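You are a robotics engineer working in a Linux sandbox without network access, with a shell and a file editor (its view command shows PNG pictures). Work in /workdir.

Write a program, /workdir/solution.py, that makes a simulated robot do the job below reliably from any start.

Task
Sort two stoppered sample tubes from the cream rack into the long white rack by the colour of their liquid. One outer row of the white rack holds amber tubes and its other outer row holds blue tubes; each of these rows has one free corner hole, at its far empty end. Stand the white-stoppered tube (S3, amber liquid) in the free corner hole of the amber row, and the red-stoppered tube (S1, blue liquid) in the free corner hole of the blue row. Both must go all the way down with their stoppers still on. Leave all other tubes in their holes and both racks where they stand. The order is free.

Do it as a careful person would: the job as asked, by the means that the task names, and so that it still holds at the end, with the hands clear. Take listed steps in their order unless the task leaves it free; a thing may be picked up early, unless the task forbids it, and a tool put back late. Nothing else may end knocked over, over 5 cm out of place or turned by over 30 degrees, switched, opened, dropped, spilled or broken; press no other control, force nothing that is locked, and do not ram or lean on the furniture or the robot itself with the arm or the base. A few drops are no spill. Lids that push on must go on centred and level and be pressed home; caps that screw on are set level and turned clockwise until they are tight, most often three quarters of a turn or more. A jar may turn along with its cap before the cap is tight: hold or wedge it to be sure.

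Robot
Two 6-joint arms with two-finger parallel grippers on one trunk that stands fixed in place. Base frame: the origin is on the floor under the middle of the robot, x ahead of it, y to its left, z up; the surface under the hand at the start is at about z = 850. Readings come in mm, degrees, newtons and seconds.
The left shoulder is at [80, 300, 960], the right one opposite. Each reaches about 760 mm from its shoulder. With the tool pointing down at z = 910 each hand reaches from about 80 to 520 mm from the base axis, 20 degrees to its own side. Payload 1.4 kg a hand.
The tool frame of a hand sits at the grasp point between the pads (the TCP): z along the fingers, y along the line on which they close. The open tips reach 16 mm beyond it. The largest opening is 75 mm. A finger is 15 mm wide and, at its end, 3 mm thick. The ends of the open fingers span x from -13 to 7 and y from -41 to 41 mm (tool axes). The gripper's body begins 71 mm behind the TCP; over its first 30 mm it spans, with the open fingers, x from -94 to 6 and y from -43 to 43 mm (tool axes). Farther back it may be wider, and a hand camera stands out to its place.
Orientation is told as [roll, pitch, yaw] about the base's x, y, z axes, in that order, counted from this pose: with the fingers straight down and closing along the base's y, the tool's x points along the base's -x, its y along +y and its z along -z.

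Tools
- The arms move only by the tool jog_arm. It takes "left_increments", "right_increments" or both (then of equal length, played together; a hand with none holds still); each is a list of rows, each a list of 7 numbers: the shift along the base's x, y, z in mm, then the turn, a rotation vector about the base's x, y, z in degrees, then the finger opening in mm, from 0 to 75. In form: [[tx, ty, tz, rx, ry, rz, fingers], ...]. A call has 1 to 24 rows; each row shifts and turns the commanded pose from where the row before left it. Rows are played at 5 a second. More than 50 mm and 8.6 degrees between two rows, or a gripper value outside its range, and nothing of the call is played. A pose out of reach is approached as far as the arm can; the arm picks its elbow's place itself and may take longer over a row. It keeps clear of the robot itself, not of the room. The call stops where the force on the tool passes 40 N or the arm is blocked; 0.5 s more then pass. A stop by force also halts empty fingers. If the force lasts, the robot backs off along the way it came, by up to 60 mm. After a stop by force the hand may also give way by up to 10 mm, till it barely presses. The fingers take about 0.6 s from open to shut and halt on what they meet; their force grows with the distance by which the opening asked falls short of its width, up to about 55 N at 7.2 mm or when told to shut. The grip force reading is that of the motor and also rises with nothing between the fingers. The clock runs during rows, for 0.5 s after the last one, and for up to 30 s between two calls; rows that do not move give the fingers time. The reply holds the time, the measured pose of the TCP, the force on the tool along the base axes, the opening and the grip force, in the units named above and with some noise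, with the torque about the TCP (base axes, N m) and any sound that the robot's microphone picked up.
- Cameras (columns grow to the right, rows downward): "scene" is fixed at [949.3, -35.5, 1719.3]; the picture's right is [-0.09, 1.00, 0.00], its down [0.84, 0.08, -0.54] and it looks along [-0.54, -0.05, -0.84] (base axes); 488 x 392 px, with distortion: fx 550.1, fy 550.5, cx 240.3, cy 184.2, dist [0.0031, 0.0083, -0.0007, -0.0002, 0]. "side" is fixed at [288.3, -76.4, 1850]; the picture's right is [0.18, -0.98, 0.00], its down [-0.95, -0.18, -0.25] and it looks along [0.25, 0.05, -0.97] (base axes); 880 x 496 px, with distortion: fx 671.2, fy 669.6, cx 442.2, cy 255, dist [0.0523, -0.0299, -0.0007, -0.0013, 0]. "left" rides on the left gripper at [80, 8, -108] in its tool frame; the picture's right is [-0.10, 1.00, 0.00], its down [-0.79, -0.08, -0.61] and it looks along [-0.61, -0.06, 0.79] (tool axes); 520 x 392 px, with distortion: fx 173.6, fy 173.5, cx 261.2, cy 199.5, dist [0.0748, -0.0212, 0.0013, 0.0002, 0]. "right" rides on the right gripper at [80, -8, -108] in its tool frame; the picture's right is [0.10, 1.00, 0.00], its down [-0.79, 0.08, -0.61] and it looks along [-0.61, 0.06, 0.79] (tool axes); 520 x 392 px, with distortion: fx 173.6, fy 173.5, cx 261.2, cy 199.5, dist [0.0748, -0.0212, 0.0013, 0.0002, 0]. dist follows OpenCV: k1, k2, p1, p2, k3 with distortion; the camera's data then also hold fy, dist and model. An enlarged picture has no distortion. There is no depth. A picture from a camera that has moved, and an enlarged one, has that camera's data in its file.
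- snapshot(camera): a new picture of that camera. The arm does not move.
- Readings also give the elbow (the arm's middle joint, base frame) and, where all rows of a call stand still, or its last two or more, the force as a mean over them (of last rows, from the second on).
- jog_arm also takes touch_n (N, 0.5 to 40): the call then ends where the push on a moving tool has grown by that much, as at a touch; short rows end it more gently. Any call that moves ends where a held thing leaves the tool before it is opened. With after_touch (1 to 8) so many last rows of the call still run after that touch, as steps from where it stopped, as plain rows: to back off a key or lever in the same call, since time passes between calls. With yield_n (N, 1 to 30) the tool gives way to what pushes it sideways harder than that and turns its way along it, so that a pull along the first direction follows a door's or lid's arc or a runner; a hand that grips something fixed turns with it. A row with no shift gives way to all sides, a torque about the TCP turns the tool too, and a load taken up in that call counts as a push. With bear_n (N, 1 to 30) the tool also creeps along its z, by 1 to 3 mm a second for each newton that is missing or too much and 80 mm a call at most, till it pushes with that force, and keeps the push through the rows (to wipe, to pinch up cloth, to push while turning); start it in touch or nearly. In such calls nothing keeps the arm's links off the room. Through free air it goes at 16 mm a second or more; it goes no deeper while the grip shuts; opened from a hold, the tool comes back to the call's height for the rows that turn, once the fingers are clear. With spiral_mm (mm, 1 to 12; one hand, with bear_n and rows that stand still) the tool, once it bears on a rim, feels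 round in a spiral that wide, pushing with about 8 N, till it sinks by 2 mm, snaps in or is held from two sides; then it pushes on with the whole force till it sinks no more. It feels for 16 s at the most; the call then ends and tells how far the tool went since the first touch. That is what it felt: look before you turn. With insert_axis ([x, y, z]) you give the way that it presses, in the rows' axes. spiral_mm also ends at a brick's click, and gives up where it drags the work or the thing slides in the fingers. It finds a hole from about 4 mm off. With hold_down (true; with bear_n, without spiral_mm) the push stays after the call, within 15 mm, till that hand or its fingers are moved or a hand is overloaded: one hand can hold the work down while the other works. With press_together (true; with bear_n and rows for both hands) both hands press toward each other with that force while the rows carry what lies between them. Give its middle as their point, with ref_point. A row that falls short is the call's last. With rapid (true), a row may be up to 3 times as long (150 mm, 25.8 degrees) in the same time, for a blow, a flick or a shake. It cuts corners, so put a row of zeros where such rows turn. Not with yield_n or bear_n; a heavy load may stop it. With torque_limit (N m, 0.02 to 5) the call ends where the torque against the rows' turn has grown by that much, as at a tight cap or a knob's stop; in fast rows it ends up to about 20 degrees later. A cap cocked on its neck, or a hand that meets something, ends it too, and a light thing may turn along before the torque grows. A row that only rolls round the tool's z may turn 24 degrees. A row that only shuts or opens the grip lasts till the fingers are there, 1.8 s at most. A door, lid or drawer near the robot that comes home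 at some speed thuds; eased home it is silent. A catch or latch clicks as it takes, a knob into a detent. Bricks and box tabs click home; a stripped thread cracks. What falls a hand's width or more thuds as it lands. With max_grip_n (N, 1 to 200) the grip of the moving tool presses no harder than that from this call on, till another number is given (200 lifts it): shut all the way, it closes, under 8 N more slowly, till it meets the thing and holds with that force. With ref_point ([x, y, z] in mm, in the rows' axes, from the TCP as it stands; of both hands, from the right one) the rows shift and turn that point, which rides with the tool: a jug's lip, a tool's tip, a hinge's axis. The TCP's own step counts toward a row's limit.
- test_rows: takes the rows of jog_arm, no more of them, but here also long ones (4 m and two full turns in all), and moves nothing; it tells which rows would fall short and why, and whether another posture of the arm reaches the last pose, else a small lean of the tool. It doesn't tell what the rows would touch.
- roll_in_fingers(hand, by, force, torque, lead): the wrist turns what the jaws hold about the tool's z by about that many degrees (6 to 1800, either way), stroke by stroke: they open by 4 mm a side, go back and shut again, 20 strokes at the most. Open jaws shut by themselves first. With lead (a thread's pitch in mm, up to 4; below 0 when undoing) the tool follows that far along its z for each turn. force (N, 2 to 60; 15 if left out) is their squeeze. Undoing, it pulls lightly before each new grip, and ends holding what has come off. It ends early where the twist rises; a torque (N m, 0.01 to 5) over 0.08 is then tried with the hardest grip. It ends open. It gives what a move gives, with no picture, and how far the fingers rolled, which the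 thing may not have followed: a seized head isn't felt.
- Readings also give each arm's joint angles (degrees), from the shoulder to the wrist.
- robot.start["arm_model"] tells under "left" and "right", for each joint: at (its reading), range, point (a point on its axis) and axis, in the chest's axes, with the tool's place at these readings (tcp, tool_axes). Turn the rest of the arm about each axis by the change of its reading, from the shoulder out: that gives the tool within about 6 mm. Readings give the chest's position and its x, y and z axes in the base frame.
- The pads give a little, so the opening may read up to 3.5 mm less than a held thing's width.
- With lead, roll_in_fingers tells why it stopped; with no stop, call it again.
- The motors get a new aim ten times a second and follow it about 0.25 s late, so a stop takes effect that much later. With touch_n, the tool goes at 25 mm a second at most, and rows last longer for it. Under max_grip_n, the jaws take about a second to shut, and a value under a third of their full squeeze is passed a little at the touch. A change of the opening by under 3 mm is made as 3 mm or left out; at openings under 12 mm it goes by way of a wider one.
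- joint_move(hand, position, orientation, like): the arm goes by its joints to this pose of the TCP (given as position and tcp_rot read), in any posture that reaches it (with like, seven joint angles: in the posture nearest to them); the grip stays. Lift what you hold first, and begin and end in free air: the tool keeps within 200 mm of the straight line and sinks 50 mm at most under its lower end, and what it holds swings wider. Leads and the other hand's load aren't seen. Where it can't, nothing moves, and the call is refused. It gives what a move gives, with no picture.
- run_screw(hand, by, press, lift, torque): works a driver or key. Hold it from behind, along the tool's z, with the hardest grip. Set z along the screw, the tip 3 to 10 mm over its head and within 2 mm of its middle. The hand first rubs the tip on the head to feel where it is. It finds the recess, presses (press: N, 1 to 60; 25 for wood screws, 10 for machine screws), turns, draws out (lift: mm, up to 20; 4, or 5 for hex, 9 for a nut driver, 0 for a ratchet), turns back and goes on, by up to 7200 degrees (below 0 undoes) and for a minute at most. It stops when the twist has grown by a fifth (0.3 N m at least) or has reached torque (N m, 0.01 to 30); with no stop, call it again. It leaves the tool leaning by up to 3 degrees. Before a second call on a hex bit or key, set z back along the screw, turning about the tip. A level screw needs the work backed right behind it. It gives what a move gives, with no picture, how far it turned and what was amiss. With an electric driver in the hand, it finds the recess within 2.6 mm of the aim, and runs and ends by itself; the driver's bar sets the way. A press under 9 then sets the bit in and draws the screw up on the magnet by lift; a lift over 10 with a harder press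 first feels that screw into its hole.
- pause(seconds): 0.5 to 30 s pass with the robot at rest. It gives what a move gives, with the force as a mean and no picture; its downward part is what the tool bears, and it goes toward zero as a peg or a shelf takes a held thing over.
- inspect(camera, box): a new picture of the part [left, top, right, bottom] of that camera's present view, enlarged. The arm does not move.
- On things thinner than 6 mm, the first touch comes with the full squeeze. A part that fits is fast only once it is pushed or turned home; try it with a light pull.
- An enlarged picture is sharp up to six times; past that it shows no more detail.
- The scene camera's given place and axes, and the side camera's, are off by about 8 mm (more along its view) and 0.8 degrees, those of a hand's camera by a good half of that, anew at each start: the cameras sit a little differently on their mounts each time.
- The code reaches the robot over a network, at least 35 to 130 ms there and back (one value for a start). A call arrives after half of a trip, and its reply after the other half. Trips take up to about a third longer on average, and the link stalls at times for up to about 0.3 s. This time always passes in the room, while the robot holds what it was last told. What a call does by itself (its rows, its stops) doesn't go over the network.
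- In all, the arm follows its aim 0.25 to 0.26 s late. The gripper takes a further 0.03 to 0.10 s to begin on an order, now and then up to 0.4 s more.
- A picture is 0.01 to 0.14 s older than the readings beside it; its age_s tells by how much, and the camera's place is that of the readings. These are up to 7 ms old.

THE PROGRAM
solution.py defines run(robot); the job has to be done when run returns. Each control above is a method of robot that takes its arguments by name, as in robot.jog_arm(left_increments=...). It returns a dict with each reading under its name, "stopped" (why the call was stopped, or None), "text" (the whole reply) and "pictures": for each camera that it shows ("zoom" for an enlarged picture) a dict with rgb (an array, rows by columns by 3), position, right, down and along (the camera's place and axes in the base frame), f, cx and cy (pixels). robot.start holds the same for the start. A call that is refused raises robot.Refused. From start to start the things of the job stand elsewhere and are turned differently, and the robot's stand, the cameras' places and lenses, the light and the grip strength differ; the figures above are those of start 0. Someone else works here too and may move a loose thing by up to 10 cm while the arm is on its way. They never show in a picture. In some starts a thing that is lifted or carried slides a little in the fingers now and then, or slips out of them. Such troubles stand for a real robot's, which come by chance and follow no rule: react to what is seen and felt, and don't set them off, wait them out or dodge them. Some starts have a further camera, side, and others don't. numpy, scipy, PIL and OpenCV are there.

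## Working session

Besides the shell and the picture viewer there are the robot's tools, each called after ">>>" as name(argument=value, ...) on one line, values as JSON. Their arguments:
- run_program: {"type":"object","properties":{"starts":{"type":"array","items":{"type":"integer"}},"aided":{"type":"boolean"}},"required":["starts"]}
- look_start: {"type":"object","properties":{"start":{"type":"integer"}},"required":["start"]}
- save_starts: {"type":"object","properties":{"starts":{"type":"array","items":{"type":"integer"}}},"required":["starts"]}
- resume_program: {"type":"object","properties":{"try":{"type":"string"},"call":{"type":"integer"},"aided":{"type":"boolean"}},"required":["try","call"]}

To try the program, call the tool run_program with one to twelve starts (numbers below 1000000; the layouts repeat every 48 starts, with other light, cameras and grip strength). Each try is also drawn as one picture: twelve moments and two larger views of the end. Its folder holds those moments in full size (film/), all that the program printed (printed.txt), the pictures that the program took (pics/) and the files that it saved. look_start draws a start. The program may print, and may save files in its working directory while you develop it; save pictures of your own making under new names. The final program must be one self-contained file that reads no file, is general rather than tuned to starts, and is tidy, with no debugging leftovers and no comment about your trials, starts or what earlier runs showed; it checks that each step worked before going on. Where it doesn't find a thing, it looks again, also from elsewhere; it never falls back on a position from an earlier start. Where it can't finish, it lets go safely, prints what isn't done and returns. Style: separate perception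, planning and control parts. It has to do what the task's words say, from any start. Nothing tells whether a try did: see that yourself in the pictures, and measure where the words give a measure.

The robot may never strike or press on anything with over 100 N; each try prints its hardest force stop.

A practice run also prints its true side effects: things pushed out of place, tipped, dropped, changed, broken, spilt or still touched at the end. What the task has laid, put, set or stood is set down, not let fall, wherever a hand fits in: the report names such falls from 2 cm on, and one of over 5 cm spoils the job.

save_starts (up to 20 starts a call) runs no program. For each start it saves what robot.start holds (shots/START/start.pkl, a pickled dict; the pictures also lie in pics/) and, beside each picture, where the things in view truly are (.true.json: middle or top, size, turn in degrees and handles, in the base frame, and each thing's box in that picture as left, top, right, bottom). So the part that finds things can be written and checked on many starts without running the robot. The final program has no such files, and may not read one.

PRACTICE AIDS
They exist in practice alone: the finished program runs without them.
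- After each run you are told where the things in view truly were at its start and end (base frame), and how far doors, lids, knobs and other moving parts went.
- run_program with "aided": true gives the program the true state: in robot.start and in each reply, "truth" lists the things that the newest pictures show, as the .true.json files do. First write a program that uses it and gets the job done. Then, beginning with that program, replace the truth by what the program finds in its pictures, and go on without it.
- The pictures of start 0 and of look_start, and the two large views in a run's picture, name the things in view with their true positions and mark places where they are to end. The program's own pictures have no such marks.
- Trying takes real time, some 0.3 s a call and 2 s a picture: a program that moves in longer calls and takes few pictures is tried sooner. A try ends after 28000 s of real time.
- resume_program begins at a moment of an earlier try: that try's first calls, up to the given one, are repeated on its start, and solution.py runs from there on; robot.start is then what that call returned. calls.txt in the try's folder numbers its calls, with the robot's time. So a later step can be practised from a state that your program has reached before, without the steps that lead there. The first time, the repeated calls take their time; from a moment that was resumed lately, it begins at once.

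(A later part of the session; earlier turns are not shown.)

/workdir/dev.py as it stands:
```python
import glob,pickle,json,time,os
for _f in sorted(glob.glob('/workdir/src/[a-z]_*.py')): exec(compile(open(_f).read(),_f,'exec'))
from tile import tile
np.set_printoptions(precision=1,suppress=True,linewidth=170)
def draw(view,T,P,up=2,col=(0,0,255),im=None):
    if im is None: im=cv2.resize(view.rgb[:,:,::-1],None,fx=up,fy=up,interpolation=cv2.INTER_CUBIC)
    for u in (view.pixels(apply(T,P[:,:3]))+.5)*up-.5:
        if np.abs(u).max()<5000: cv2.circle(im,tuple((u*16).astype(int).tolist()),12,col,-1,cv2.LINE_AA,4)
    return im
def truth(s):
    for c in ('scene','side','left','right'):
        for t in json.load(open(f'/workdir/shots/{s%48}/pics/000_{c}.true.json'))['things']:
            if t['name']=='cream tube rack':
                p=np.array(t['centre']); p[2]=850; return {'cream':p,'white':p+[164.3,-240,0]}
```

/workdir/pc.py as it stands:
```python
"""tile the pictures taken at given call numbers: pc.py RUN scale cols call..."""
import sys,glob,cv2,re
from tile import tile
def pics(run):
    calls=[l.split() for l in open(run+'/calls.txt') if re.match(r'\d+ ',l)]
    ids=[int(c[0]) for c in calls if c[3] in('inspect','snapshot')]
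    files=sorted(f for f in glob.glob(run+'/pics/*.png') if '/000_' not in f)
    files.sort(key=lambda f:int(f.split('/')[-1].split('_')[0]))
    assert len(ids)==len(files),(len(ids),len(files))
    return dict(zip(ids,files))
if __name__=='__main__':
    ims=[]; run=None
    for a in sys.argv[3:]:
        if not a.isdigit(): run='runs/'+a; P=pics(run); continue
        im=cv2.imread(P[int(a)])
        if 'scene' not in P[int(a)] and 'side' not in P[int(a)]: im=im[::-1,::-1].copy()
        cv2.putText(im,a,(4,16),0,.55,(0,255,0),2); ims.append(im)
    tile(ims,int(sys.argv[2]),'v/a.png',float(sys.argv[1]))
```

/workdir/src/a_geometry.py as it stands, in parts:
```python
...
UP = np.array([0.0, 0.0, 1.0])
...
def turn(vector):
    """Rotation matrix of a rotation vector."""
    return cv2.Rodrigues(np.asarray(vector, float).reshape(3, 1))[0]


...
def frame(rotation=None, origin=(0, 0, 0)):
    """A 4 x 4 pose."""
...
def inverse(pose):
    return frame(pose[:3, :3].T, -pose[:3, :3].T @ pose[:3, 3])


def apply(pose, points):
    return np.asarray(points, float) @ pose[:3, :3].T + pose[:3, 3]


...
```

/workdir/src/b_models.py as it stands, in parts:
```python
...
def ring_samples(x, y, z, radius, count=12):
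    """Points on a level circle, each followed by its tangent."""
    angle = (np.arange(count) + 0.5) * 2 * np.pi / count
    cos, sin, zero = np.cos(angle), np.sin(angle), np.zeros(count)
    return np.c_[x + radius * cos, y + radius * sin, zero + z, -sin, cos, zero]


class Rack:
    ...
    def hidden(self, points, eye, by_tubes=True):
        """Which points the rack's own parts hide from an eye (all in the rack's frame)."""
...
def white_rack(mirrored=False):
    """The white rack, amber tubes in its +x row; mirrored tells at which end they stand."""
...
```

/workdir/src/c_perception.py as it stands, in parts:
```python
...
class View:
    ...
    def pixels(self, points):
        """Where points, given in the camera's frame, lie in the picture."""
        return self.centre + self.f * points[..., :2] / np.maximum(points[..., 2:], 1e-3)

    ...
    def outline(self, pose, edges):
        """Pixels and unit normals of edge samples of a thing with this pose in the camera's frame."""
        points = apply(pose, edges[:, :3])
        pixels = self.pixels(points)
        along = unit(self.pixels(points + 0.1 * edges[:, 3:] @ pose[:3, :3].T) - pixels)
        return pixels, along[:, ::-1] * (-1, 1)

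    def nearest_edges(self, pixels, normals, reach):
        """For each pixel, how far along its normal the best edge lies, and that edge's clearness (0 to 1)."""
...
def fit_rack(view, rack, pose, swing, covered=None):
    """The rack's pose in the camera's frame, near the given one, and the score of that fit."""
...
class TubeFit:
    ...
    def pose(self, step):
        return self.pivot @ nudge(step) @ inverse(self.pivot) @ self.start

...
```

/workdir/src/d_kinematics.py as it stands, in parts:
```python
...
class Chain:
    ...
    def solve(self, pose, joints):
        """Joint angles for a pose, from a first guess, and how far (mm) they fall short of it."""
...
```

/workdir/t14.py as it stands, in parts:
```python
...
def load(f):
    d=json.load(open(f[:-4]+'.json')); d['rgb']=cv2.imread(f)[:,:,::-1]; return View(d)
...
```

>>> run_program(starts=[12,0,4,26], aided=true)

```text
start 12: the program ran to its end; ended at 168 s after 171 calls; force stops 0; side effects: spilled 46 ml or g; sample is still touched; something was spilt; picture: runs/025_start12/film.png
truly, at the start (base frame, mm): sample tube middle [487.0, 251.0, 905.0], turned -90.0 degrees; white rack back row hole 15 top [697.0, -109.0, 887.0], turned -90.0 degrees; sample tube middle [487.0, 303.0, 905.0], turned -90.0 degrees; white rack front row hole 1 top [631.0, 103.0, 887.0], turned -90.0 degrees; tube stopper middle [487.0, 303.0, 957.0], turned -90.0 degrees; tube stopper middle [487.0, 251.0, 957.0], turned -90.0 degrees; cream tube rack middle [500.0, 237.0, 881.0], turned -90.0 degrees; glass test tube middle [512.0, 276.0, 905.0], turned -90.0 degrees; glass test tube middle [512.0, 225.0, 905.0], turned -90.0 degrees; blank tube middle [487.0, 173.0, 905.0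], turned -90.0 degrees; glass test tube middle [633.0, -109.0, 937.0], turned -90.0 degrees; glass test tube middle [633.0, -94.0, 937.0], turned -90.0 degrees; glass test tube middle [633.0, -79.0, 937.0], turned -90.0 degrees; glass test tube middle [633.0, -64.0, 937.0], turned -90.0 degrees; glass test tube middle [632.0, -48.0, 937.0], turned -90.0 degrees; glass test tube middle [632.0, -33.0, 937.0], turned -90.0 degrees
truly, at the end (base frame, mm): sample tube middle [485.0, 250.0, 905.0], turned -89.0 degrees; white rack back row hole 15 top [696.0, -109.0, 887.0], turned -89.0 degrees; sample tube middle [628.0, 104.0, 961.0], turned -101.0 degrees; white rack front row hole 1 top [629.0, 103.0, 887.0], turned -89.0 degrees; tube stopper middle [626.0, 104.0, 1013.0], turned -101.0 degrees; glass test tube middle [696.0, 111.0, 938.0], turned -99.0 degrees; glass test tube middle [695.0, 89.0, 937.0], turned -120.0 degrees; glass test tube middle [695.0, 70.0, 937.0], turned -102.0 degrees; glass test tube middle [696.0, 56.0, 937.0], turned -71.0 degrees; glass test tube middle [696.0, 40.0, 937.0], turned -89.0 degrees; glass test tube middle [694.0, 24.0, 937.0], turned -107.0 degrees; glass test tube middle [630.0, -14.0, 937.0], turned -71.0 degrees; glass test tube middle [695.0, 11.0, 937.0], turned -107.0 degrees; glass test tube middle [631.0, -31.0, 937.0], turned -107.0 degrees; glass test tube middle [695.0, -7.0, 937.0], turned -46.0 degrees; white test tube rack middle [663.0, 6.0, 908.0], turned -89.0 degrees
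truly, parts that move: vortex mixer speed dial turns from 0 (shut) to 140 (open) degrees: 0 at the start, 0 to 0 on the way, 0 at the end; vortex mixer mode dial turns from 0 (shut) to 100 (open) degrees: 50 at the start, 50 to 50 on the way, 50 at the end; controller power switch turns from -9 (shut) to 9 (open) degrees: -9 at the start, -9 to -9 on the way, -9 at the end; vortex mixer cup slides from 0 (shut) to 3 (open) mm: -0 at the start, -0 to -0 on the way, -0 at the end; colorimeter power switch turns from -9 (shut) to 9 (open) degrees: -9 at the start, -9 to -9 on the way, -9 at the end
    if len(BAD)>1: raise SystemError('blow-up?')
                   ^^^^^^^^^^^^^^^^^^^^^^^^^^^^^
SystemError: blow-up?

start 0: the program ran to its end; ended at 182 s after 222 calls; force stops 0; side effects: sample is still touched; picture: runs/025_start0/film.png
truly, at the start (base frame, mm): sample tube middle [487.0, 111.0, 905.0], turned -90.0 degrees; white rack back row hole 15 top [697.0, -249.0, 887.0], turned -90.0 degrees; sample tube middle [487.0, 163.0, 905.0], turned -90.0 degrees; white rack front row hole 1 top [631.0, -37.0, 887.0], turned -90.0 degrees; tube stopper middle [487.0, 163.0, 957.0], turned -90.0 degrees; glass test tube middle [512.0, 136.0, 905.0], turned -90.0 degrees; tube stopper middle [487.0, 111.0, 957.0], turned -90.0 degrees; cream tube rack middle [500.0, 97.0, 881.0], turned -90.0 degrees; glass test tube middle [512.0, 85.0, 905.0], turned -90.0 degrees; glass test tube middle [633.0, -249.0, 937.0], turned -90.0 degrees; glass test tube middle [633.0, -234.0, 937.0], turned -90.0 degrees; glass test tube middle [633.0, -219.0, 937.0], turned -90.0 degrees; glass test tube middle [633.0, -204.0, 937.0], turned -90.0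 degrees; glass test tube middle [632.0, -188.0, 937.0], turned -90.0 degrees; glass test tube middle [632.0, -173.0, 937.0], turned -90.0 degrees; glass test tube middle [632.0, -158.0, 937.0], turned -90.0 degrees
truly, at the end (base frame, mm): sample tube middle [485.0, 108.0, 905.0], turned -89.0 degrees; white rack back row hole 15 top [697.0, -249.0, 887.0], turned -90.0 degrees; sample tube middle [632.0, -37.0, 975.0], turned -84.0 degrees; white rack front row hole 1 top [631.0, -37.0, 887.0], turned -90.0 degrees; tube stopper middle [631.0, -37.0, 1027.0], turned -84.0 degrees; glass test tube middle [697.0, -36.0, 937.0], turned -90.0 degrees; glass test tube middle [697.0, -51.0, 937.0], turned -90.0 degrees; glass test tube middle [697.0, -66.0, 937.0], turned -90.0 degrees; glass test tube middle [697.0, -82.0, 937.0], turned -90.0 degrees; glass test tube middle [697.0, -97.0, 937.0], turned -90.0 degrees; glass test tube middle [697.0, -112.0, 937.0], turned -90.0 degrees; glass test tube middle [697.0, -127.0, 937.0], turned -90.0 degrees; glass test tube middle [632.0, -158.0, 937.0], turned -90.0 degrees; glass test tube middle [697.0, -142.0, 937.0], turned -90.0 degrees; glass test tube middle [632.0, -173.0, 937.0], turned -90.0 degrees; white test tube rack middle [664.0, -134.0, 908.0], turned -90.0 degrees
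truly, parts that move: vortex mixer speed dial turns from 0 (shut) to 140 (open) degrees: 0 at the start, 0 to 0 on the way, 0 at the end; vortex mixer mode dial turns from 0 (shut) to 100 (open) degrees: 50 at the start, 50 to 50 on the way, 50 at the end; vortex mixer cup slides from 0 (shut) to 3 (open) mm: -0 at the start, -0 to -0 on the way, -0 at the end; colorimeter filter dial turns from 0 (shut) to 110 (open) degrees: 0 at the start, 0 to 0 on the way, 0 at the end

start 4: the program ran to its end; ended at 147 s after 175 calls; force stops 0; side effects: spilled 16 ml or g; sample is still touched; something was spilt; picture: runs/025_start4/film.png
truly, at the start (base frame, mm): sample tube middle [437.0, 77.0, 905.0], turned -90.0 degrees; white rack back row hole 15 top [647.0, -283.0, 887.0], turned -90.0 degrees; sample tube middle [437.0, 129.0, 905.0], turned -90.0 degrees; white rack front row hole 1 top [581.0, -71.0, 887.0], turned -90.0 degrees; tube stopper middle [437.0, 129.0, 957.0], turned -90.0 degrees; glass test tube middle [583.0, -283.0, 937.0], turned -90.0 degrees; glass test tube middle [583.0, -268.0, 937.0], turned -90.0 degrees; glass test tube middle [583.0, -253.0, 937.0], turned -90.0 degrees; glass test tube middle [583.0, -238.0, 937.0], turned -90.0 degrees; glass test tube middle [582.0, -222.0, 937.0], turned -90.0 degrees; glass test tube middle [462.0, 102.0, 905.0], turned -90.0 degrees; glass test tube middle [582.0, -207.0, 937.0], turned -90.0 degrees; glass test tube middle [582.0, -192.0, 937.0], turned -90.0 degrees; tube stopper middle [437.0, 77.0, 957.0], turned -90.0 degrees; cream tube rack middle [450.0, 63.0, 881.0], turned -90.0 degrees; white test tube rack middle [614.0, -168.0, 908.0], turned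 -90.0 degrees
truly, at the end (base frame, mm): sample tube middle [645.0, -283.0, 960.0], turned -125.0 degrees; white rack back row hole 15 top [646.0, -283.0, 887.0], turned -90.0 degrees; sample tube middle [436.0, 127.0, 905.0], turned -89.0 degrees; white rack front row hole 1 top [581.0, -71.0, 887.0], turned -90.0 degrees; tube stopper middle [645.0, -284.0, 1011.0], turned -125.0 degrees; glass test tube middle [582.0, -284.0, 937.0], turned -82.0 degrees; glass test tube middle [582.0, -267.0, 939.0], turned -90.0 degrees; glass test tube middle [582.0, -251.0, 937.0], turned -90.0 degrees; glass test tube middle [581.0, -236.0, 937.0], turned -72.0 degrees; glass test tube middle [581.0, -219.0, 937.0], turned -108.0 degrees; glass test tube middle [581.0, -207.0, 937.0], turned -88.0 degrees; glass test tube middle [646.0, -179.0, 938.0], turned -126.0 degrees; glass test tube middle [581.0, -191.0, 937.0], turned -135.0 degrees; glass test tube middle [646.0, -162.0, 937.0], turned -117.0 degrees; glass test tube middle [645.0, -149.0, 937.0], turned -108.0 degrees; white test tube rack middle [614.0, -168.0, 908.0], turned -90.0 degrees
truly, parts that move: vortex mixer speed dial turns from 0 (shut) to 140 (open) degrees: 0 at the start, 0 to 0 on the way, 0 at the end; controller power switch turns from -9 (shut) to 9 (open) degrees: -9 at the start, -9 to -9 on the way, -9 at the end
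    if len(BAD)>1: raise SystemError('blow-up?')
                   ^^^^^^^^^^^^^^^^^^^^^^^^^^^^^
SystemError: blow-up?

start 26: the program ran to its end; ended at 212 s after 220 calls; force stops 0; side effects: sample is still touched; picture: runs/025_start26/film.png
truly, at the start (base frame, mm): sample tube middle [437.0, 437.0, 905.0], turned -90.0 degrees; white rack back row hole 15 top [647.0, 77.0, 887.0], turned -90.0 degrees; sample tube middle [437.0, 489.0, 905.0], turned -90.0 degrees; white rack front row hole 1 top [581.0, 289.0, 887.0], turned -90.0 degrees; tube stopper middle [437.0, 489.0, 957.0], turned -90.0 degrees; glass test tube middle [462.0, 462.0, 905.0], turned -90.0 degrees; tube stopper middle [437.0, 437.0, 957.0], turned -90.0 degrees; cream tube rack middle [450.0, 423.0, 881.0], turned -90.0 degrees; glass test tube middle [462.0, 411.0, 905.0], turned -90.0 degrees; controller power switch middle [637.0, -544.0, 913.0], turned to -9.0 degrees (shut -9.0, open 9.0); blank tube middle [437.0, 359.0, 905.0], turned -90.0 degrees; vortex mixer speed dial middle [578.0, 648.0, 883.0], turned to 0.0 degrees (shut 0.0, open 140.0); controller test button middle [635.0, -609.0, 909.0], slid to -0.0 (shut 0.0, open 2.0); vortex mixer mode dial middle [578.0, 703.0, 883.0], turned to 50.0 degrees (shut 0.0, open 100.0); glass test tube middle [583.0, 77.0, 937.0], turned -90.0 degrees; controller reset button middle [633.0, -654.0, 909.0], slid to -0.0 (shut 0.0, open 2.0)
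truly, at the end (base frame, mm): sample tube middle [647.0, 78.0, 982.0], turned -130.0 degrees; white rack back row hole 15 top [647.0, 77.0, 887.0], turned -90.0 degrees; sample tube middle [435.0, 488.0, 905.0], turned -89.0 degrees; white rack front row hole 1 top [581.0, 289.0, 887.0], turned -90.0 degrees; tube stopper middle [647.0, 78.0, 1034.0], turned -130.0 degrees; glass test tube middle [583.0, 77.0, 937.0], turned -90.0 degrees; glass test tube middle [583.0, 92.0, 937.0], turned -90.0 degrees; glass test tube middle [583.0, 107.0, 937.0], turned -90.0 degrees; glass test tube middle [583.0, 122.0, 937.0], turned -90.0 degrees; glass test tube middle [582.0, 138.0, 937.0], turned -90.0 degrees; glass test tube middle [582.0, 153.0, 937.0], turned -90.0 degrees; glass test tube middle [582.0, 168.0, 937.0], turned -90.0 degrees; glass test tube middle [647.0, 184.0, 937.0], turned -90.0 degrees; glass test tube middle [647.0, 199.0, 937.0], turned -90.0 degrees; glass test tube middle [647.0, 214.0, 937.0], turned -90.0 degrees; white test tube rack middle [614.0, 192.0, 908.0], turned -90.0 degrees
truly, parts that move: controller power switch turns from -9 (shut) to 9 (open) degrees: -9 at the start, -9 to -9 on the way, -9 at the end; vortex mixer speed dial turns from 0 (shut) to 140 (open) degrees: 0 at the start, 0 to 0 on the way, 0 at the end; controller test button slides from 0 (shut) to 2 (open) mm: -0 at the start, -0 to -0 on the way, -0 at the end; vortex mixer mode dial turns from 0 (shut) to 100 (open) degrees: 50 at the start, 50 to 50 on the way, 50 at the end; controller reset button slides from 0 (shut) to 2 (open) mm: -0 at the start, -0 to -0 on the way, -0 at the end; vortex mixer cup slides from 0 (shut) to 3 (open) mm: -0 at the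 start, -0 to -0 on the way, -0 at the end
```

```bash
cd /workdir; for r in 12 4 0; do echo == $r; grep -E "\] M |SLOW|TROUB" runs/025_start$r/log.txt | sed -e 's/\] M /] /' -e 's/\.0,/,/g' -e 's/\.0\]/]/g' -e 's/[()]//g' | cut -c1-130; done
```

```text
== 12
[83] start tip [0.2 1.4 5.9] lean [0.2 -0.] lead [-0.1 -0.5 -5.2] w 11.5 spare 91
[86] 0, 0 z 5.9 slid 0.1 g [0.9 1.3] lead [-0.4 -0.5 -5.2] w 12.0 [[631, 105, 1009], 0] 0.91
[89] 0, 0 z 4.5 slid 0.1 g [1.1 1.2] lead [-1.3 -1.5 -5.6] w 12.0 [[632, 105, 1007], 0] 0.91
[92] 0, 0 z 3.1 slid 0.1 g [1.1 1.1] lead [-1. 0.2 -6.6] w 12.0 [[632, 105, 1006], 0] 0.91
[95] 0, 0 z 2.4 slid 0.1 g [0.9 1.9] lead [-1.5 -0.5 -8.2] w 12.0 [[632, 105, 1005], 0] 0.92
[98] 0, 0 z -0.9 slid 0.1 g [0.5 1.9] lead [-1.7 -1.8 -6.6] w 12.0 [[631, 105, 1002], 0] 0.91
[101] 0, 0 z -2.4 slid 0.1 g [0.3 0.8] lead [-1.5 -1.8 -7.3] w 12.0 [[631, 104, 1000], 0] 0.92
[104] 0, 0 z -4.8 slid 0.1 g [0.5 0.3] lead [-1.9 -1.8 -7.2] w 12.0 [[631, 104, 998], 0] 0.92
[107] 0, 0 z -6.4 slid 0.1 g [-0.4 -0.1] lead [-1.5 -1.5 -7.9] w 12.0 [[630, 103, 996], 0] 0.92
[110] 0, 0 z -8.2 slid 0.1 g [-0.3 -0.3] lead [-1.8 -2.1 -8.3] w 12.0 [[630, 103, 994], 0] 0.92
[113] 0, 0 z -10.5 slid 0.1 g [0. -0.6] lead [-1.8 -1.7 -8.3] w 12.0 [[631, 103, 992], 0] 0.92
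[116] 0, 0 z -12.3 slid 0.1 g [-0.6 -0.3] lead [-1.2 -0.7 -8.8] w 12.0 [[630, 103, 990], 0] 0.91
[119] 0, 0 z -15.1 slid 0.1 g [-0.5 -0.2] lead [-1. -0.7 -8.1] w 12.0 [[631, 103, 987], 0] 0.92
[122] 0, 0 z -17.1 slid 0.1 g [-0.4 -0.1] lead [-1.2 -2.4 -7.8] w 12.0 [[630, 103, 986], 0] 0.93
[125] 0, 0 z -19.1 slid 0.1 g [0.5 -0.4] lead [-0.9 -0.3 -8.3] w 12.0 [[631, 103, 984], 0] 0.93
[128] 0, 0 z -20.6 slid 0.1 g [0.7 -0.5] lead [-1.8 -1.8 -9.8] w 12.0 [[631, 103, 982], 0] 0.92
[131] 0, 0 z -22.0 slid 0.1 g [0.7 -0.4] lead [-1.9 -0.2 -9.8] w 12.0 [[631, 103, 981], 0] 0.92
[134] 0, 0 z -25.7 slid 0.2 g [0.5 -0.2] lead [-1.3 0.1 -8.3] w 12.0 [[630, 103, 977], 0] 0.92
[137] 0, 0 z -26.0 slid 0.2 g [0.5 -0.2] lead [-2.1 -1. -10.2] w 12.0 [[630, 103, 977], 0] 0.93
[140] 0, 0 z -27.4 slid 0.2 g [0.6 -0.1] lead [-2.2 -1.3 -10.9] w 12.0 [[630, 103, 975], 1] 0.92
[143] 0, 0 z -31.3 slid 0.2 g [0.8 -0.] lead [-2.1 -0.6 -9.5] w 12.0 [[630, 103, 971], 1] 0.92
[146] 0, 0 z -33.1 slid 0.2 g [0.5 0.] lead [-2.6 -0.2 -9.8] w 12.0 [[630, 103, 970], 1] 0.93
[149] 0, 0 z -35.5 slid 0.2 g [0.2 0.] lead [-2.3 0.3 -9.4] w 12.0 [[630, 104, 967], 1] 0.92
[152] 0, 0 z -36.2 slid 0.2 g [0.1 0.1] lead [-2.5 -0.1 -10.7] w 12.0 [[630, 104, 966], 1] 0.91
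[155] 0, 0 z -39.2 slid 0.2 g [0.3 0.2] lead [-2.5 0. -10.3] w 12.0 [[630, 104, 964], 1] 0.89
[158] 0, 0 z -39.3 slid 0.2 g [0.1 0.3] lead [-2.7 -0.5 -12.4] w 12.0 [[630, 104, 963], 1] 0.91
[161] 0, 0 z -42.3 slid 0.2 g [1.8 0.3] lead [-2.8 -1. -11.9] w 12.0 [[630, 104, 961], 2] 0.9
[164] up z -42.4 slid 0.2 g [1.8 0.2] lead [-3.3 -0.1 -7.1] w 12.0 [[630, 104, 961], 2] 0.89
[167] up z -43.2 slid 0.3 g [0.9 0.7] lead [-4. -1.2 -2.1] w 12.0 [[630, 104, 961], 2] 0.86
[168] SLOW 101.08445239067078
[170] up z -42.4 slid 0.2 g [-2.7 1.1] lead [-3.6 -1.3 2.8] w 12.0 [[629, 104, 960], 2] 0.91
[171] SLOW 91.16218972206116
== 4
[84] start tip [-0.1 0.8 7.4] lean [0. -0.1] lead [0.2 1.2 -4.9] w 11.4 spare 110
[87] 0, 0 z 7.2 slid -0.0 g [-0.2 0.8] lead [0.3 1.1 -4.7] w 11.4 [[645, -282, 1010], 0] 0.83
[90] 0, 0 z 6.4 slid -0.0 g [0.5 1.8] lead [-0.3 0.8 -6.] w 11.4 [[646, -281, 1009], 0] 0.83
[93] 0, 0 z 3.3 slid -0.0 g [-0.5 2.] lead [0.3 0.4 -5.2] w 11.4 [[645, -281, 1006], 1] 0.85
[96] 0, 0 z 1.3 slid -0.0 g [-0.5 2.4] lead [0.3 -0.6 -5.3] w 11.4 [[645, -281, 1004], 1] 0.84
[99] 0, 0 z 0.5 slid -0.0 g [0. 1.3] lead [0.3 -1. -6.7] w 11.4 [[645, -282, 1003], 1] 0.84
[102] 0, 0 z -1.9 slid -0.0 g [0.7 0.4] lead [-0.5 -0.8 -6.6] w 11.4 [[646, -283, 1001], 1] 0.83
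[105] 0, 0 z -4.0 slid -0.0 g [0.6 0.3] lead [-0.6 -0.8 -6.8] w 11.4 [[646, -283, 999], 1] 0.84
[108] 0, 0 z -5.6 slid -0.0 g [0.6 -0.6] lead [-1. -0.1 -7.2] w 11.4 [[646, -284, 997], 1] 0.84
[111] 0, 0 z -7.4 slid -0.0 g [0.6 -0.6] lead [-1.2 0.1 -7.5] w 11.4 [[646, -284, 995], 1] 0.83
[114] 0, 0 z -8.8 slid 0.0 g [0.6 -0.6] lead [-1.6 0.3 -8.4] w 11.4 [[646, -284, 994], 1] 0.84
[117] 0, 0 z -10.7 slid 0.0 g [0.7 -0.6] lead [-1.8 0.9 -8.8] w 11.4 [[646, -284, 992], 1] 0.83
[120] 0, 0 z -12.2 slid 0.0 g [0.5 -0.6] lead [-2.1 1.2 -9.5] w 11.4 [[646, -284, 990], 1] 0.84
[123] 0, 0 z -14.2 slid 0.0 g [0.4 -0.6] lead [-2.1 1.2 -9.8] w 11.4 [[646, -284, 988], 1] 0.82
[126] 0, 0 z -16.1 slid 0.0 g [0.4 -0.4] lead [-2.3 1.2 -10.] w 11.4 [[646, -284, 986], 1] 0.85
[129] 0, 0 z -17.5 slid 0.0 g [0.5 -0.2] lead [-2.3 1. -10.4] w 11.4 [[646, -284, 985], 1] 0.85
[132] 0, 0 z -19.1 slid 0.1 g [0.1 -0.4] lead [-2.2 1.3 -10.9] w 11.4 [[645, -284, 983], 1] 0.84
[135] 0, 0 z -20.8 slid 0.1 g [0.2 -0.4] lead [-2.5 1.6 -11.5] w 11.4 [[645, -284, 982], 1] 0.84
[138] 0, 0 z -23.4 slid 0.1 g [0.1 -0.7] lead [-2.8 1.2 -11.2] w 11.4 [[646, -284, 979], 1] 0.85
[141] 0, 0 z -25.4 slid 0.1 g [0.4 -0.5] lead [-3. 1.3 -11.3] w 11.4 [[646, -284, 977], 1] 0.8
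[144] 0, 0 z -27.3 slid 0.1 g [0.3 -0.6] lead [-3.3 1.6 -11.8] w 11.4 [[646, -284, 975], 1] 0.84
[147] 0, 0 z -28.5 slid 0.1 g [-0.1 -0.6] lead [-3.1 1.9 -12.6] w 11.4 [[646, -284, 974], 1] 0.84
[150] 0, 0 z -29.7 slid 0.1 g [-0.2 -0.6] lead [-2.8 1.9 -13.3] w 11.4 [[645, -284, 973], 1] 0.84
[153] 0, 0 z -31.9 slid 0.1 g [-0.1 -0.7] lead [-2.8 2.1 -13.5] w 11.4 [[645, -284, 971], 1] 0.82
[156] 0, 0 z -34.0 slid 0.1 g [-0. -0.7] lead [-3. 2.4 -13.6] w 11.4 [[646, -284, 969], 1] 0.79
[159] 0, 0 z -37.0 slid 0.0 g [0.2 -0.7] lead [-2.8 2.9 -12.9] w 11.4 [[646, -284, 966], 1] 0.79
[162] 0, 0 z -39.7 slid 0.0 g [0.4 -0.5] lead [-2.8 3. -12.6] w 11.4 [[646, -284, 963], 1] 0.78
[165] 0, 0 z -40.8 slid 0.1 g [0.1 -0.5] lead [-3. 3.2 -13.5] w 11.4 [[646, -284, 962], 1] 0.8
[168] 0, 0 z -44.1 slid 0.1 g [0.5 -0.3] lead [-3.3 3.6 -12.3] w 11.4 [[646, -284, 958], 1] 0.79
[171] up z -44.1 slid 0.1 g [0.2 -0.2] lead [-3.5 3.5 -7.4] w 11.4 [[646, -284, 958], 1] 0.78
[172] SLOW 39.95844841003418
[174] up z -43.9 slid 0.1 g [0.5 -0.2] lead [-3.6 3.6 -3.1] w 11.4 [[645, -283, 959], 1] 0.54
[175] SLOW 68.20949101448059
== 0
[86] start tip [0. 0.4 5.] lean [-0.2 0.] lead [0.7 3.4 -6.5] w 11.3 spare 69
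[89] 0, 0 z 2.9 slid 0.1 g [-0.3 1.1] lead [0.4 3.2 -4.2] w 11.6 [[630, -36, 1006], 0] 0.95
[92] 0, 0 z 3.3 slid 0.2 g [0.2 1.4] lead [0.4 1.5 -6.9] w 11.6 [[631, -36, 1006], 0] 0.94
[95] 0, 0 z 0.2 slid 0.2 g [-0. 1.3] lead [-0.1 1.8 -5.7] w 11.6 [[630, -36, 1003], 0] 0.94
[98] 0, 0 z -2.0 slid 0.1 g [-0.1 1.3] lead [-0.6 2.4 -5.7] w 11.6 [[630, -36, 1000], 0] 0.95
[101] 0, 0 z -3.4 slid 0.2 g [-0.2 1.2] lead [-0.4 1.4 -6.1] w 11.6 [[630, -36, 999], 0] 0.94
[104] 0, 0 z -4.4 slid 0.2 g [-0.2 1.1] lead [-0.1 0.7 -7.7] w 11.6 [[630, -36, 998], 0] 0.94
[107] 0, 0 z -5.6 slid 0.2 g [0.6 1.4] lead [-1.1 0. -8.1] w 11.6 [[631, -36, 997], 0] 0.94
[110] 0, 0 z -5.7 slid 0.2 g [0.8 1.3] lead [-1.5 -0.7 -10.2] w 11.5 [[631, -36, 997], 0] 0.94
[113] 0, 0 z -5.6 slid 0.3 g [1.1 1.4] lead [-2.4 -1.6 -12.3] w 11.5 [[632, -36, 997], 0] 0.95
[116] 0, 0 z -5.7 slid 0.3 g [2. 1.5] lead [-4.3 -2.2 -14.7] w 11.5 [[632, -36, 997], 1] 0.93
[119] 0, 0 z -5.6 slid 0.3 g [2.1 1.4] lead [-5.8 -3. -16.2] w 11.5 [[632, -36, 997], 1] 0.92
[122] 0, 0 z -5.6 slid 0.4 g [1.8 1.1] lead [-6.8 -3.6 -18.1] w 11.5 [[632, -36, 997], 1] 0.92
[125] 0, 0 z -5.6 slid 0.4 g [1.5 0.9] lead [-7.7 -4.1 -20.1] w 11.5 [[632, -36, 997], 0] 0.92
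[128] 0, 0 z -5.5 slid 0.5 g [1.1 0.7] lead [-8.1 -4.4 -22.1] w 11.5 [[632, -36, 997], 0] 0.93
[131] 0, 0 z -5.5 slid 0.5 g [1. 0.6] lead [-8.8 -4.7 -24.1] w 11.5 [[632, -36, 997], 0] 0.94
[134] 0, 0 z -5.5 slid 0.5 g [0.7 0.4] lead [-9.2 -5. -26.1] w 11.5 [[631, -36, 997], 1] 0.92
[137] 0, 0 z -5.5 slid 0.5 g [0.6 0.2] lead [-9.4 -5. -28.1] w 11.5 [[631, -37, 997], 1] 0.94
[140] 0, 0 z -22.4 slid -0.0 g [-5.2 -2.9] lead [-3.8 -1.9 -15.5] w 11.5 [[628, -39, 981], 6] 0.7
[143] 0, 0 z -26.7 slid -0.1 g [-5. -2.7] lead [-0.8 -0.6 -13.5] w 11.5 [[628, -39, 976], 6] 0.7
[146] 0, 0 z -36.5 slid -0.0 g [-4.1 -1.8] lead [1.1 0.2 -6.5] w 11.5 [[629, -38, 967], 6] 0.66
[149] 0, 0 z -36.7 slid -0.0 g [-2.5 -0.9] lead [2.1 0.6 -8.2] w 11.5 [[630, -38, 966], 4] 0.69
[152] 0, 0 z -39.0 slid 0.1 g [0.7 -0.8] lead [2.1 0.7 -8.6] w 11.5 [[631, -37, 964], 2] 0.7
[155] 0, 0 z -42.8 slid 0.1 g [-0.6 -0.7] lead [1.8 0.9 -6.8] w 11.5 [[631, -37, 960], 2] 0.64
[158] up z -42.3 slid 0.1 g [-0.5 -0.8] lead [1.9 0.7 -2.5] w 11.5 [[631, -37, 961], 2] 0.7
[161] up z -40.8 slid 0.1 g [2. -0.4] lead [2.1 0.8 0.3] w 11.5 [[631, -37, 963], 1] 0.7
[164] up z -39.7 slid 0.1 g [0.7 0.1] lead [1.1 0.6 4.1] w 11.5 [[631, -37, 964], 1] 0.7
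[167] up z -38.4 slid 0.1 g [-3.2 -0.9] lead [1.4 0.1 8.3] w 11.5 [[631, -37, 964], 1] 0.7
[170] up z -32.2 slid 0.2 g [1.2 0.2] lead [1.6 0.9 6.9] w 11.5 [[632, -37, 971], 1] 0.7
[173] up z -30.6 slid 0.2 g [1.3 0.3] lead [1.2 0.1 9.9] w 11.5 [[632, -37, 972], 1] 0.71
[176] up z -27.9 slid 0.2 g [1.5 0.3] lead [0.2 0.1 11.9] w 11.5 [[632, -37, 975], 0] 0.72
[179] up z -24.4 slid 0.2 g [0.9 0.] lead [-0.1 -0.2 13.8] w 11.5 [[631, -37, 978], 0] 0.74
[182] up z -19.1 slid 0.2 g [1.2 0.2] lead [-1. -0.3 13.4] w 11.5 [[632, -37, 984], 0] 0.73
[183] 1.5, 0 z -19.1 slid 0.2 g [1.2 0.2] lead [-1. -0.3 13.4] w 11.5 [[632, -37, 984], 0] 0.72
[186] 1.5, 0 z -18.8 slid 0.2 g [1.2 0.1] lead [-0.7 -0.7 11.] w 11.5 [[632, -37, 984], 0] 0.72
[189] 1.5, 0 z -18.7 slid 0.2 g [1.1 0.2] lead [-0.7 -0.2 8.6] w 11.5 [[632, -37, 984], 0] 0.71
[192] 1.5, 0 z -18.2 slid 0.2 g [1.4 0.4] lead [-0.6 -0.9 6.2] w 11.5 [[632, -37, 985], 0] 0.72
[195] 1.5, 0 z -18.5 slid 0.3 g [1.4 0.3] lead [-0.7 -0.3 4.2] w 11.5 [[632, -37, 984], 0] 0.73
[198] 1.5, 0 z -21.4 slid 0.4 g [0.8 0.1] lead [-0.4 0.1 5.3] w 11.5 [[631, -37, 981], 0] 0.73
[201] 1.5, 0 z -22.0 slid 0.5 g [0.8 0.1] lead [0.3 -0.9 4.] w 11.5 [[631, -37, 980], 0] 0.73
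[204] 1.5, 0 z -21.1 slid 0.9 g [1.1 0.3] lead [0.5 -1. 1.1] w 11.5 [[632, -37, 981], 1] 0.72
[207] 1.5, 0 z -22.0 slid 1.8 g [1.1 0.2] lead [0.7 -0.7 0.6] w 11.5 [[632, -37, 979], 1] 0.66
[210] 1.5, 0 z -20.2 slid 3.8 g [1. 0.2] lead [0.8 -0.5 -1.2] w 11.5 [[632, -37, 979], 1] 0.23
[211] -1.5, 0 z -5.5 slid 18.6 g [1. 0.2] lead [0.8 -0.5 -1.2] w 11.5 [[632, -37, 979], 1] -0.03
[214] -1.5, 0 z 12.6 slid 40.3 g [0.4 -0.1] lead [1. -0.7 0.4] w 11.5 [[631, -37, 975], 1] 0.11
[215] 0, 1.3 z 52.1 slid 79.8 g [0.4 -0.1] lead [1. -0.7 0.4] w 11.5 [[631, -37, 975], 1] 0.03
[218] 0, 1.3 z 115.4 slid 143.2 g [0.6 -0.] lead [0.4 -0.6 -1.3] w 11.5 [[631, -37, 975], 1] 0.35
[219] 0, -1.3 z 199.0 slid 226.8 g [0.6 -0.] lead [0.4 -0.6 -1.3] w 11.5 [[631, -37, 975], 1] 0.0
[222] 0, -1.3 z 259.3 slid 287.0 g [0.8 0.1] lead [-0.1 -0.7 -3.6] w 11.5 [[632, -37, 975], 1] -0.01
```

```bash
cd /workdir; cat > t23.py <<'EOF'
from t14 import *
white=white_rack(); acc=collections.defaultdict(list); n=0
for run in sorted(glob.glob('runs/02[135]_start*')):
    s=int(run.split('start')[1]); P=pics(run); W=frame(None,truth(s)['white'])
    f=[P[c] for c in P if c in (11,12,13) and json.load(open(P[c][:-4]+'.json'))['f']>1500 and abs(json.load(open(P[c][:-4]+'.json'))['position'][2])>1500]
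    if not f: continue
    v=load(f[-1]); pose,sc=fit_rack(v,white,inverse(v.pose)@W,0.03)
    if sc<0.6: continue
    # keep the camera's given tilt: only shift and yaw
    Wf=v.pose@pose; c=apply(Wf,103*UP); yaw=np.arctan2(Wf[1,0],Wf[0,0]); R=turn(yaw*UP); pose=inverse(v.pose)@frame(R,c-103*UP)
    eye=inverse(pose)[:3,3]; got={}
    for i in range(4):
        for j in range(15):
            x,y=white.holes[i,j]; E=ring_samples(x,y,103,6.5,40); E=E[~white.hidden(E[:,:3],eye)]
            if len(E)<34: continue
            px,nn=v.outline(pose,E); scale=v.f/apply(pose,(x,y,103))[2]
            g,cl=v.nearest_edges(px,nn,1.6*scale)
            J=np.stack([((v.pixels(apply(pose,E[:,:3]+d))-px)*nn).sum(1) for d in (np.array([1.,0,0]),np.array([0,1.,0]),(E[:,:3]-(x,y,103))/6.5)],1)
            w=cl.copy(); q=np.zeros(3)
            for _ in range(5):
                q=np.linalg.solve(J.T@(J*w[:,None])+1e-2*np.eye(3),J.T@(w*g)); w=cl/(1+((g-J@q)/.7)**2)
            if cl.mean()>.45: got[i,j]=q
    if len(got)<25: continue
    m=np.median(list(got.values()),0)*(1,1,0); n+=1
    for k,q in got.items(): acc[k].append(q-m)
    acc['yaw'].append(np.degrees(yaw))
print(n,'yaw',np.round(np.mean(acc['yaw']),2),np.round(np.std(acc['yaw']),2))
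for j in range(15):
    print(j,' | '.join((f'{len(acc[i,j]):2d} '+' '.join(f'{a:5.2f}' for a in np.median(acc[i,j],0))) if acc[i,j] else ' '*20 for i in range(4)))
EOF
python3 t23.py; grep -h "search side white" runs/021*/log.txt | cut -c1-130 | head -12
```

```text
22 yaw 0.16 0.28
0                      | 22  0.01  0.08  0.24 | 22 -0.02  0.10  0.22 | 22 -0.07  0.16  0.32
1                      | 22  0.02  0.15  0.29 | 22 -0.02  0.06  0.21 | 22 -0.08  0.17  0.27
2                      | 22 -0.00  0.12  0.25 | 22 -0.02  0.06  0.19 | 22 -0.05  0.16  0.25
3                      | 22  0.06  0.04  0.22 | 22  0.01  0.04  0.16 | 22 -0.08  0.14  0.32
4                      | 22  0.05  0.03  0.21 | 22 -0.03  0.05  0.20 | 22 -0.07  0.11  0.34
5                      | 22  0.05  0.04  0.25 | 22  0.02  0.04  0.19 | 22 -0.09  0.08  0.32
6                      | 22  0.05  0.01  0.22 | 22 -0.01 -0.03  0.19 | 22 -0.10  0.06  0.31
7 22  0.10 -0.01  0.22 | 22  0.04  0.00  0.20 | 22 -0.04  0.02  0.21 |                     
8 22  0.08 -0.05  0.27 | 22  0.04  0.00  0.19 | 22 -0.02 -0.00  0.17 |                     
9 22  0.10 -0.06  0.35 | 22  0.03 -0.04  0.19 | 22 -0.01 -0.02  0.19 |                     
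10 22  0.09 -0.05  0.32 | 22  0.00 -0.07  0.20 | 22 -0.04 -0.05  0.20 |                     
11 22  0.05 -0.05  0.31 | 22  0.02 -0.08  0.20 | 22 -0.01 -0.08  0.22 |                     
12 22  0.06 -0.06  0.28 | 22 -0.02 -0.08  0.20 | 22 -0.03 -0.10  0.19 |                     
13 22  0.05 -0.10  0.27 | 22 -0.02 -0.11  0.21 | 22 -0.05 -0.11  0.20 |                     
14 22  0.07 -0.09  0.27 | 22 -0.00 -0.12  0.23 | 22 -0.04 -0.13  0.19 |                     
[12] search side white [0.88, 0.75, 0.63, 0.7] (array([658. , -136.2, 848.7]), array([0.3, 0.5, 0.6]))
[12] search side white [0.83, 0.76, 0.66, 0.71] (array([658.6, -11.6, 860.6]), array([-0.1, 0. , 0.]))
[12] search side white [0.68, 0.68, 0.66, 0.65] (array([549.5, -50.5, 850.9]), array([-0.9, -0.4, 0.4]))
[12] search side white [0.77, 0.76, 0.73, 0.73] (array([674.4, -158.4, 856.5]), array([0.2, 0.2, -0.2]))
[224] search side white [0.77] (array([674.5, -159. , 855.4]), array([-0.1, 0.2, -0.2]))
[12] search side white [0.78, 0.74, 0.68, 0.7] (array([612.7, -18.1, 860.]), array([-1.1, -0.3, -0.2]))
[12] search side white [0.76, 0.74, 0.71, 0.71] (array([600.8, 180.1, 858.9]), array([-0.2, 0.1, 0.1]))
[12] search side white [0.63, 0.63, 0.59, 0.63] (array([710.5, -55.5, 857.4]), array([-0.5, -3.9, -179.6]))
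[58] search side white [0.59, 0.1, 0.03] (array([710.3, -51. , 848.6]), array([0.1, 0.3, 0.4]))
[70] search side white [0.59, 0.14, 0.12] (array([710.3, -51.1, 848.6]), array([0. , 0.3, 0.4]))
[12] search side white [0.66, 0.66, 0.68, 0.68] (array([628.5, 91.6, 860.7]), array([-0. , 0.7, -0.1]))
[56] search side white [0.68] (array([628.5, 91.7, 860.6]), array([0. , 0.7, -0.1]))
```

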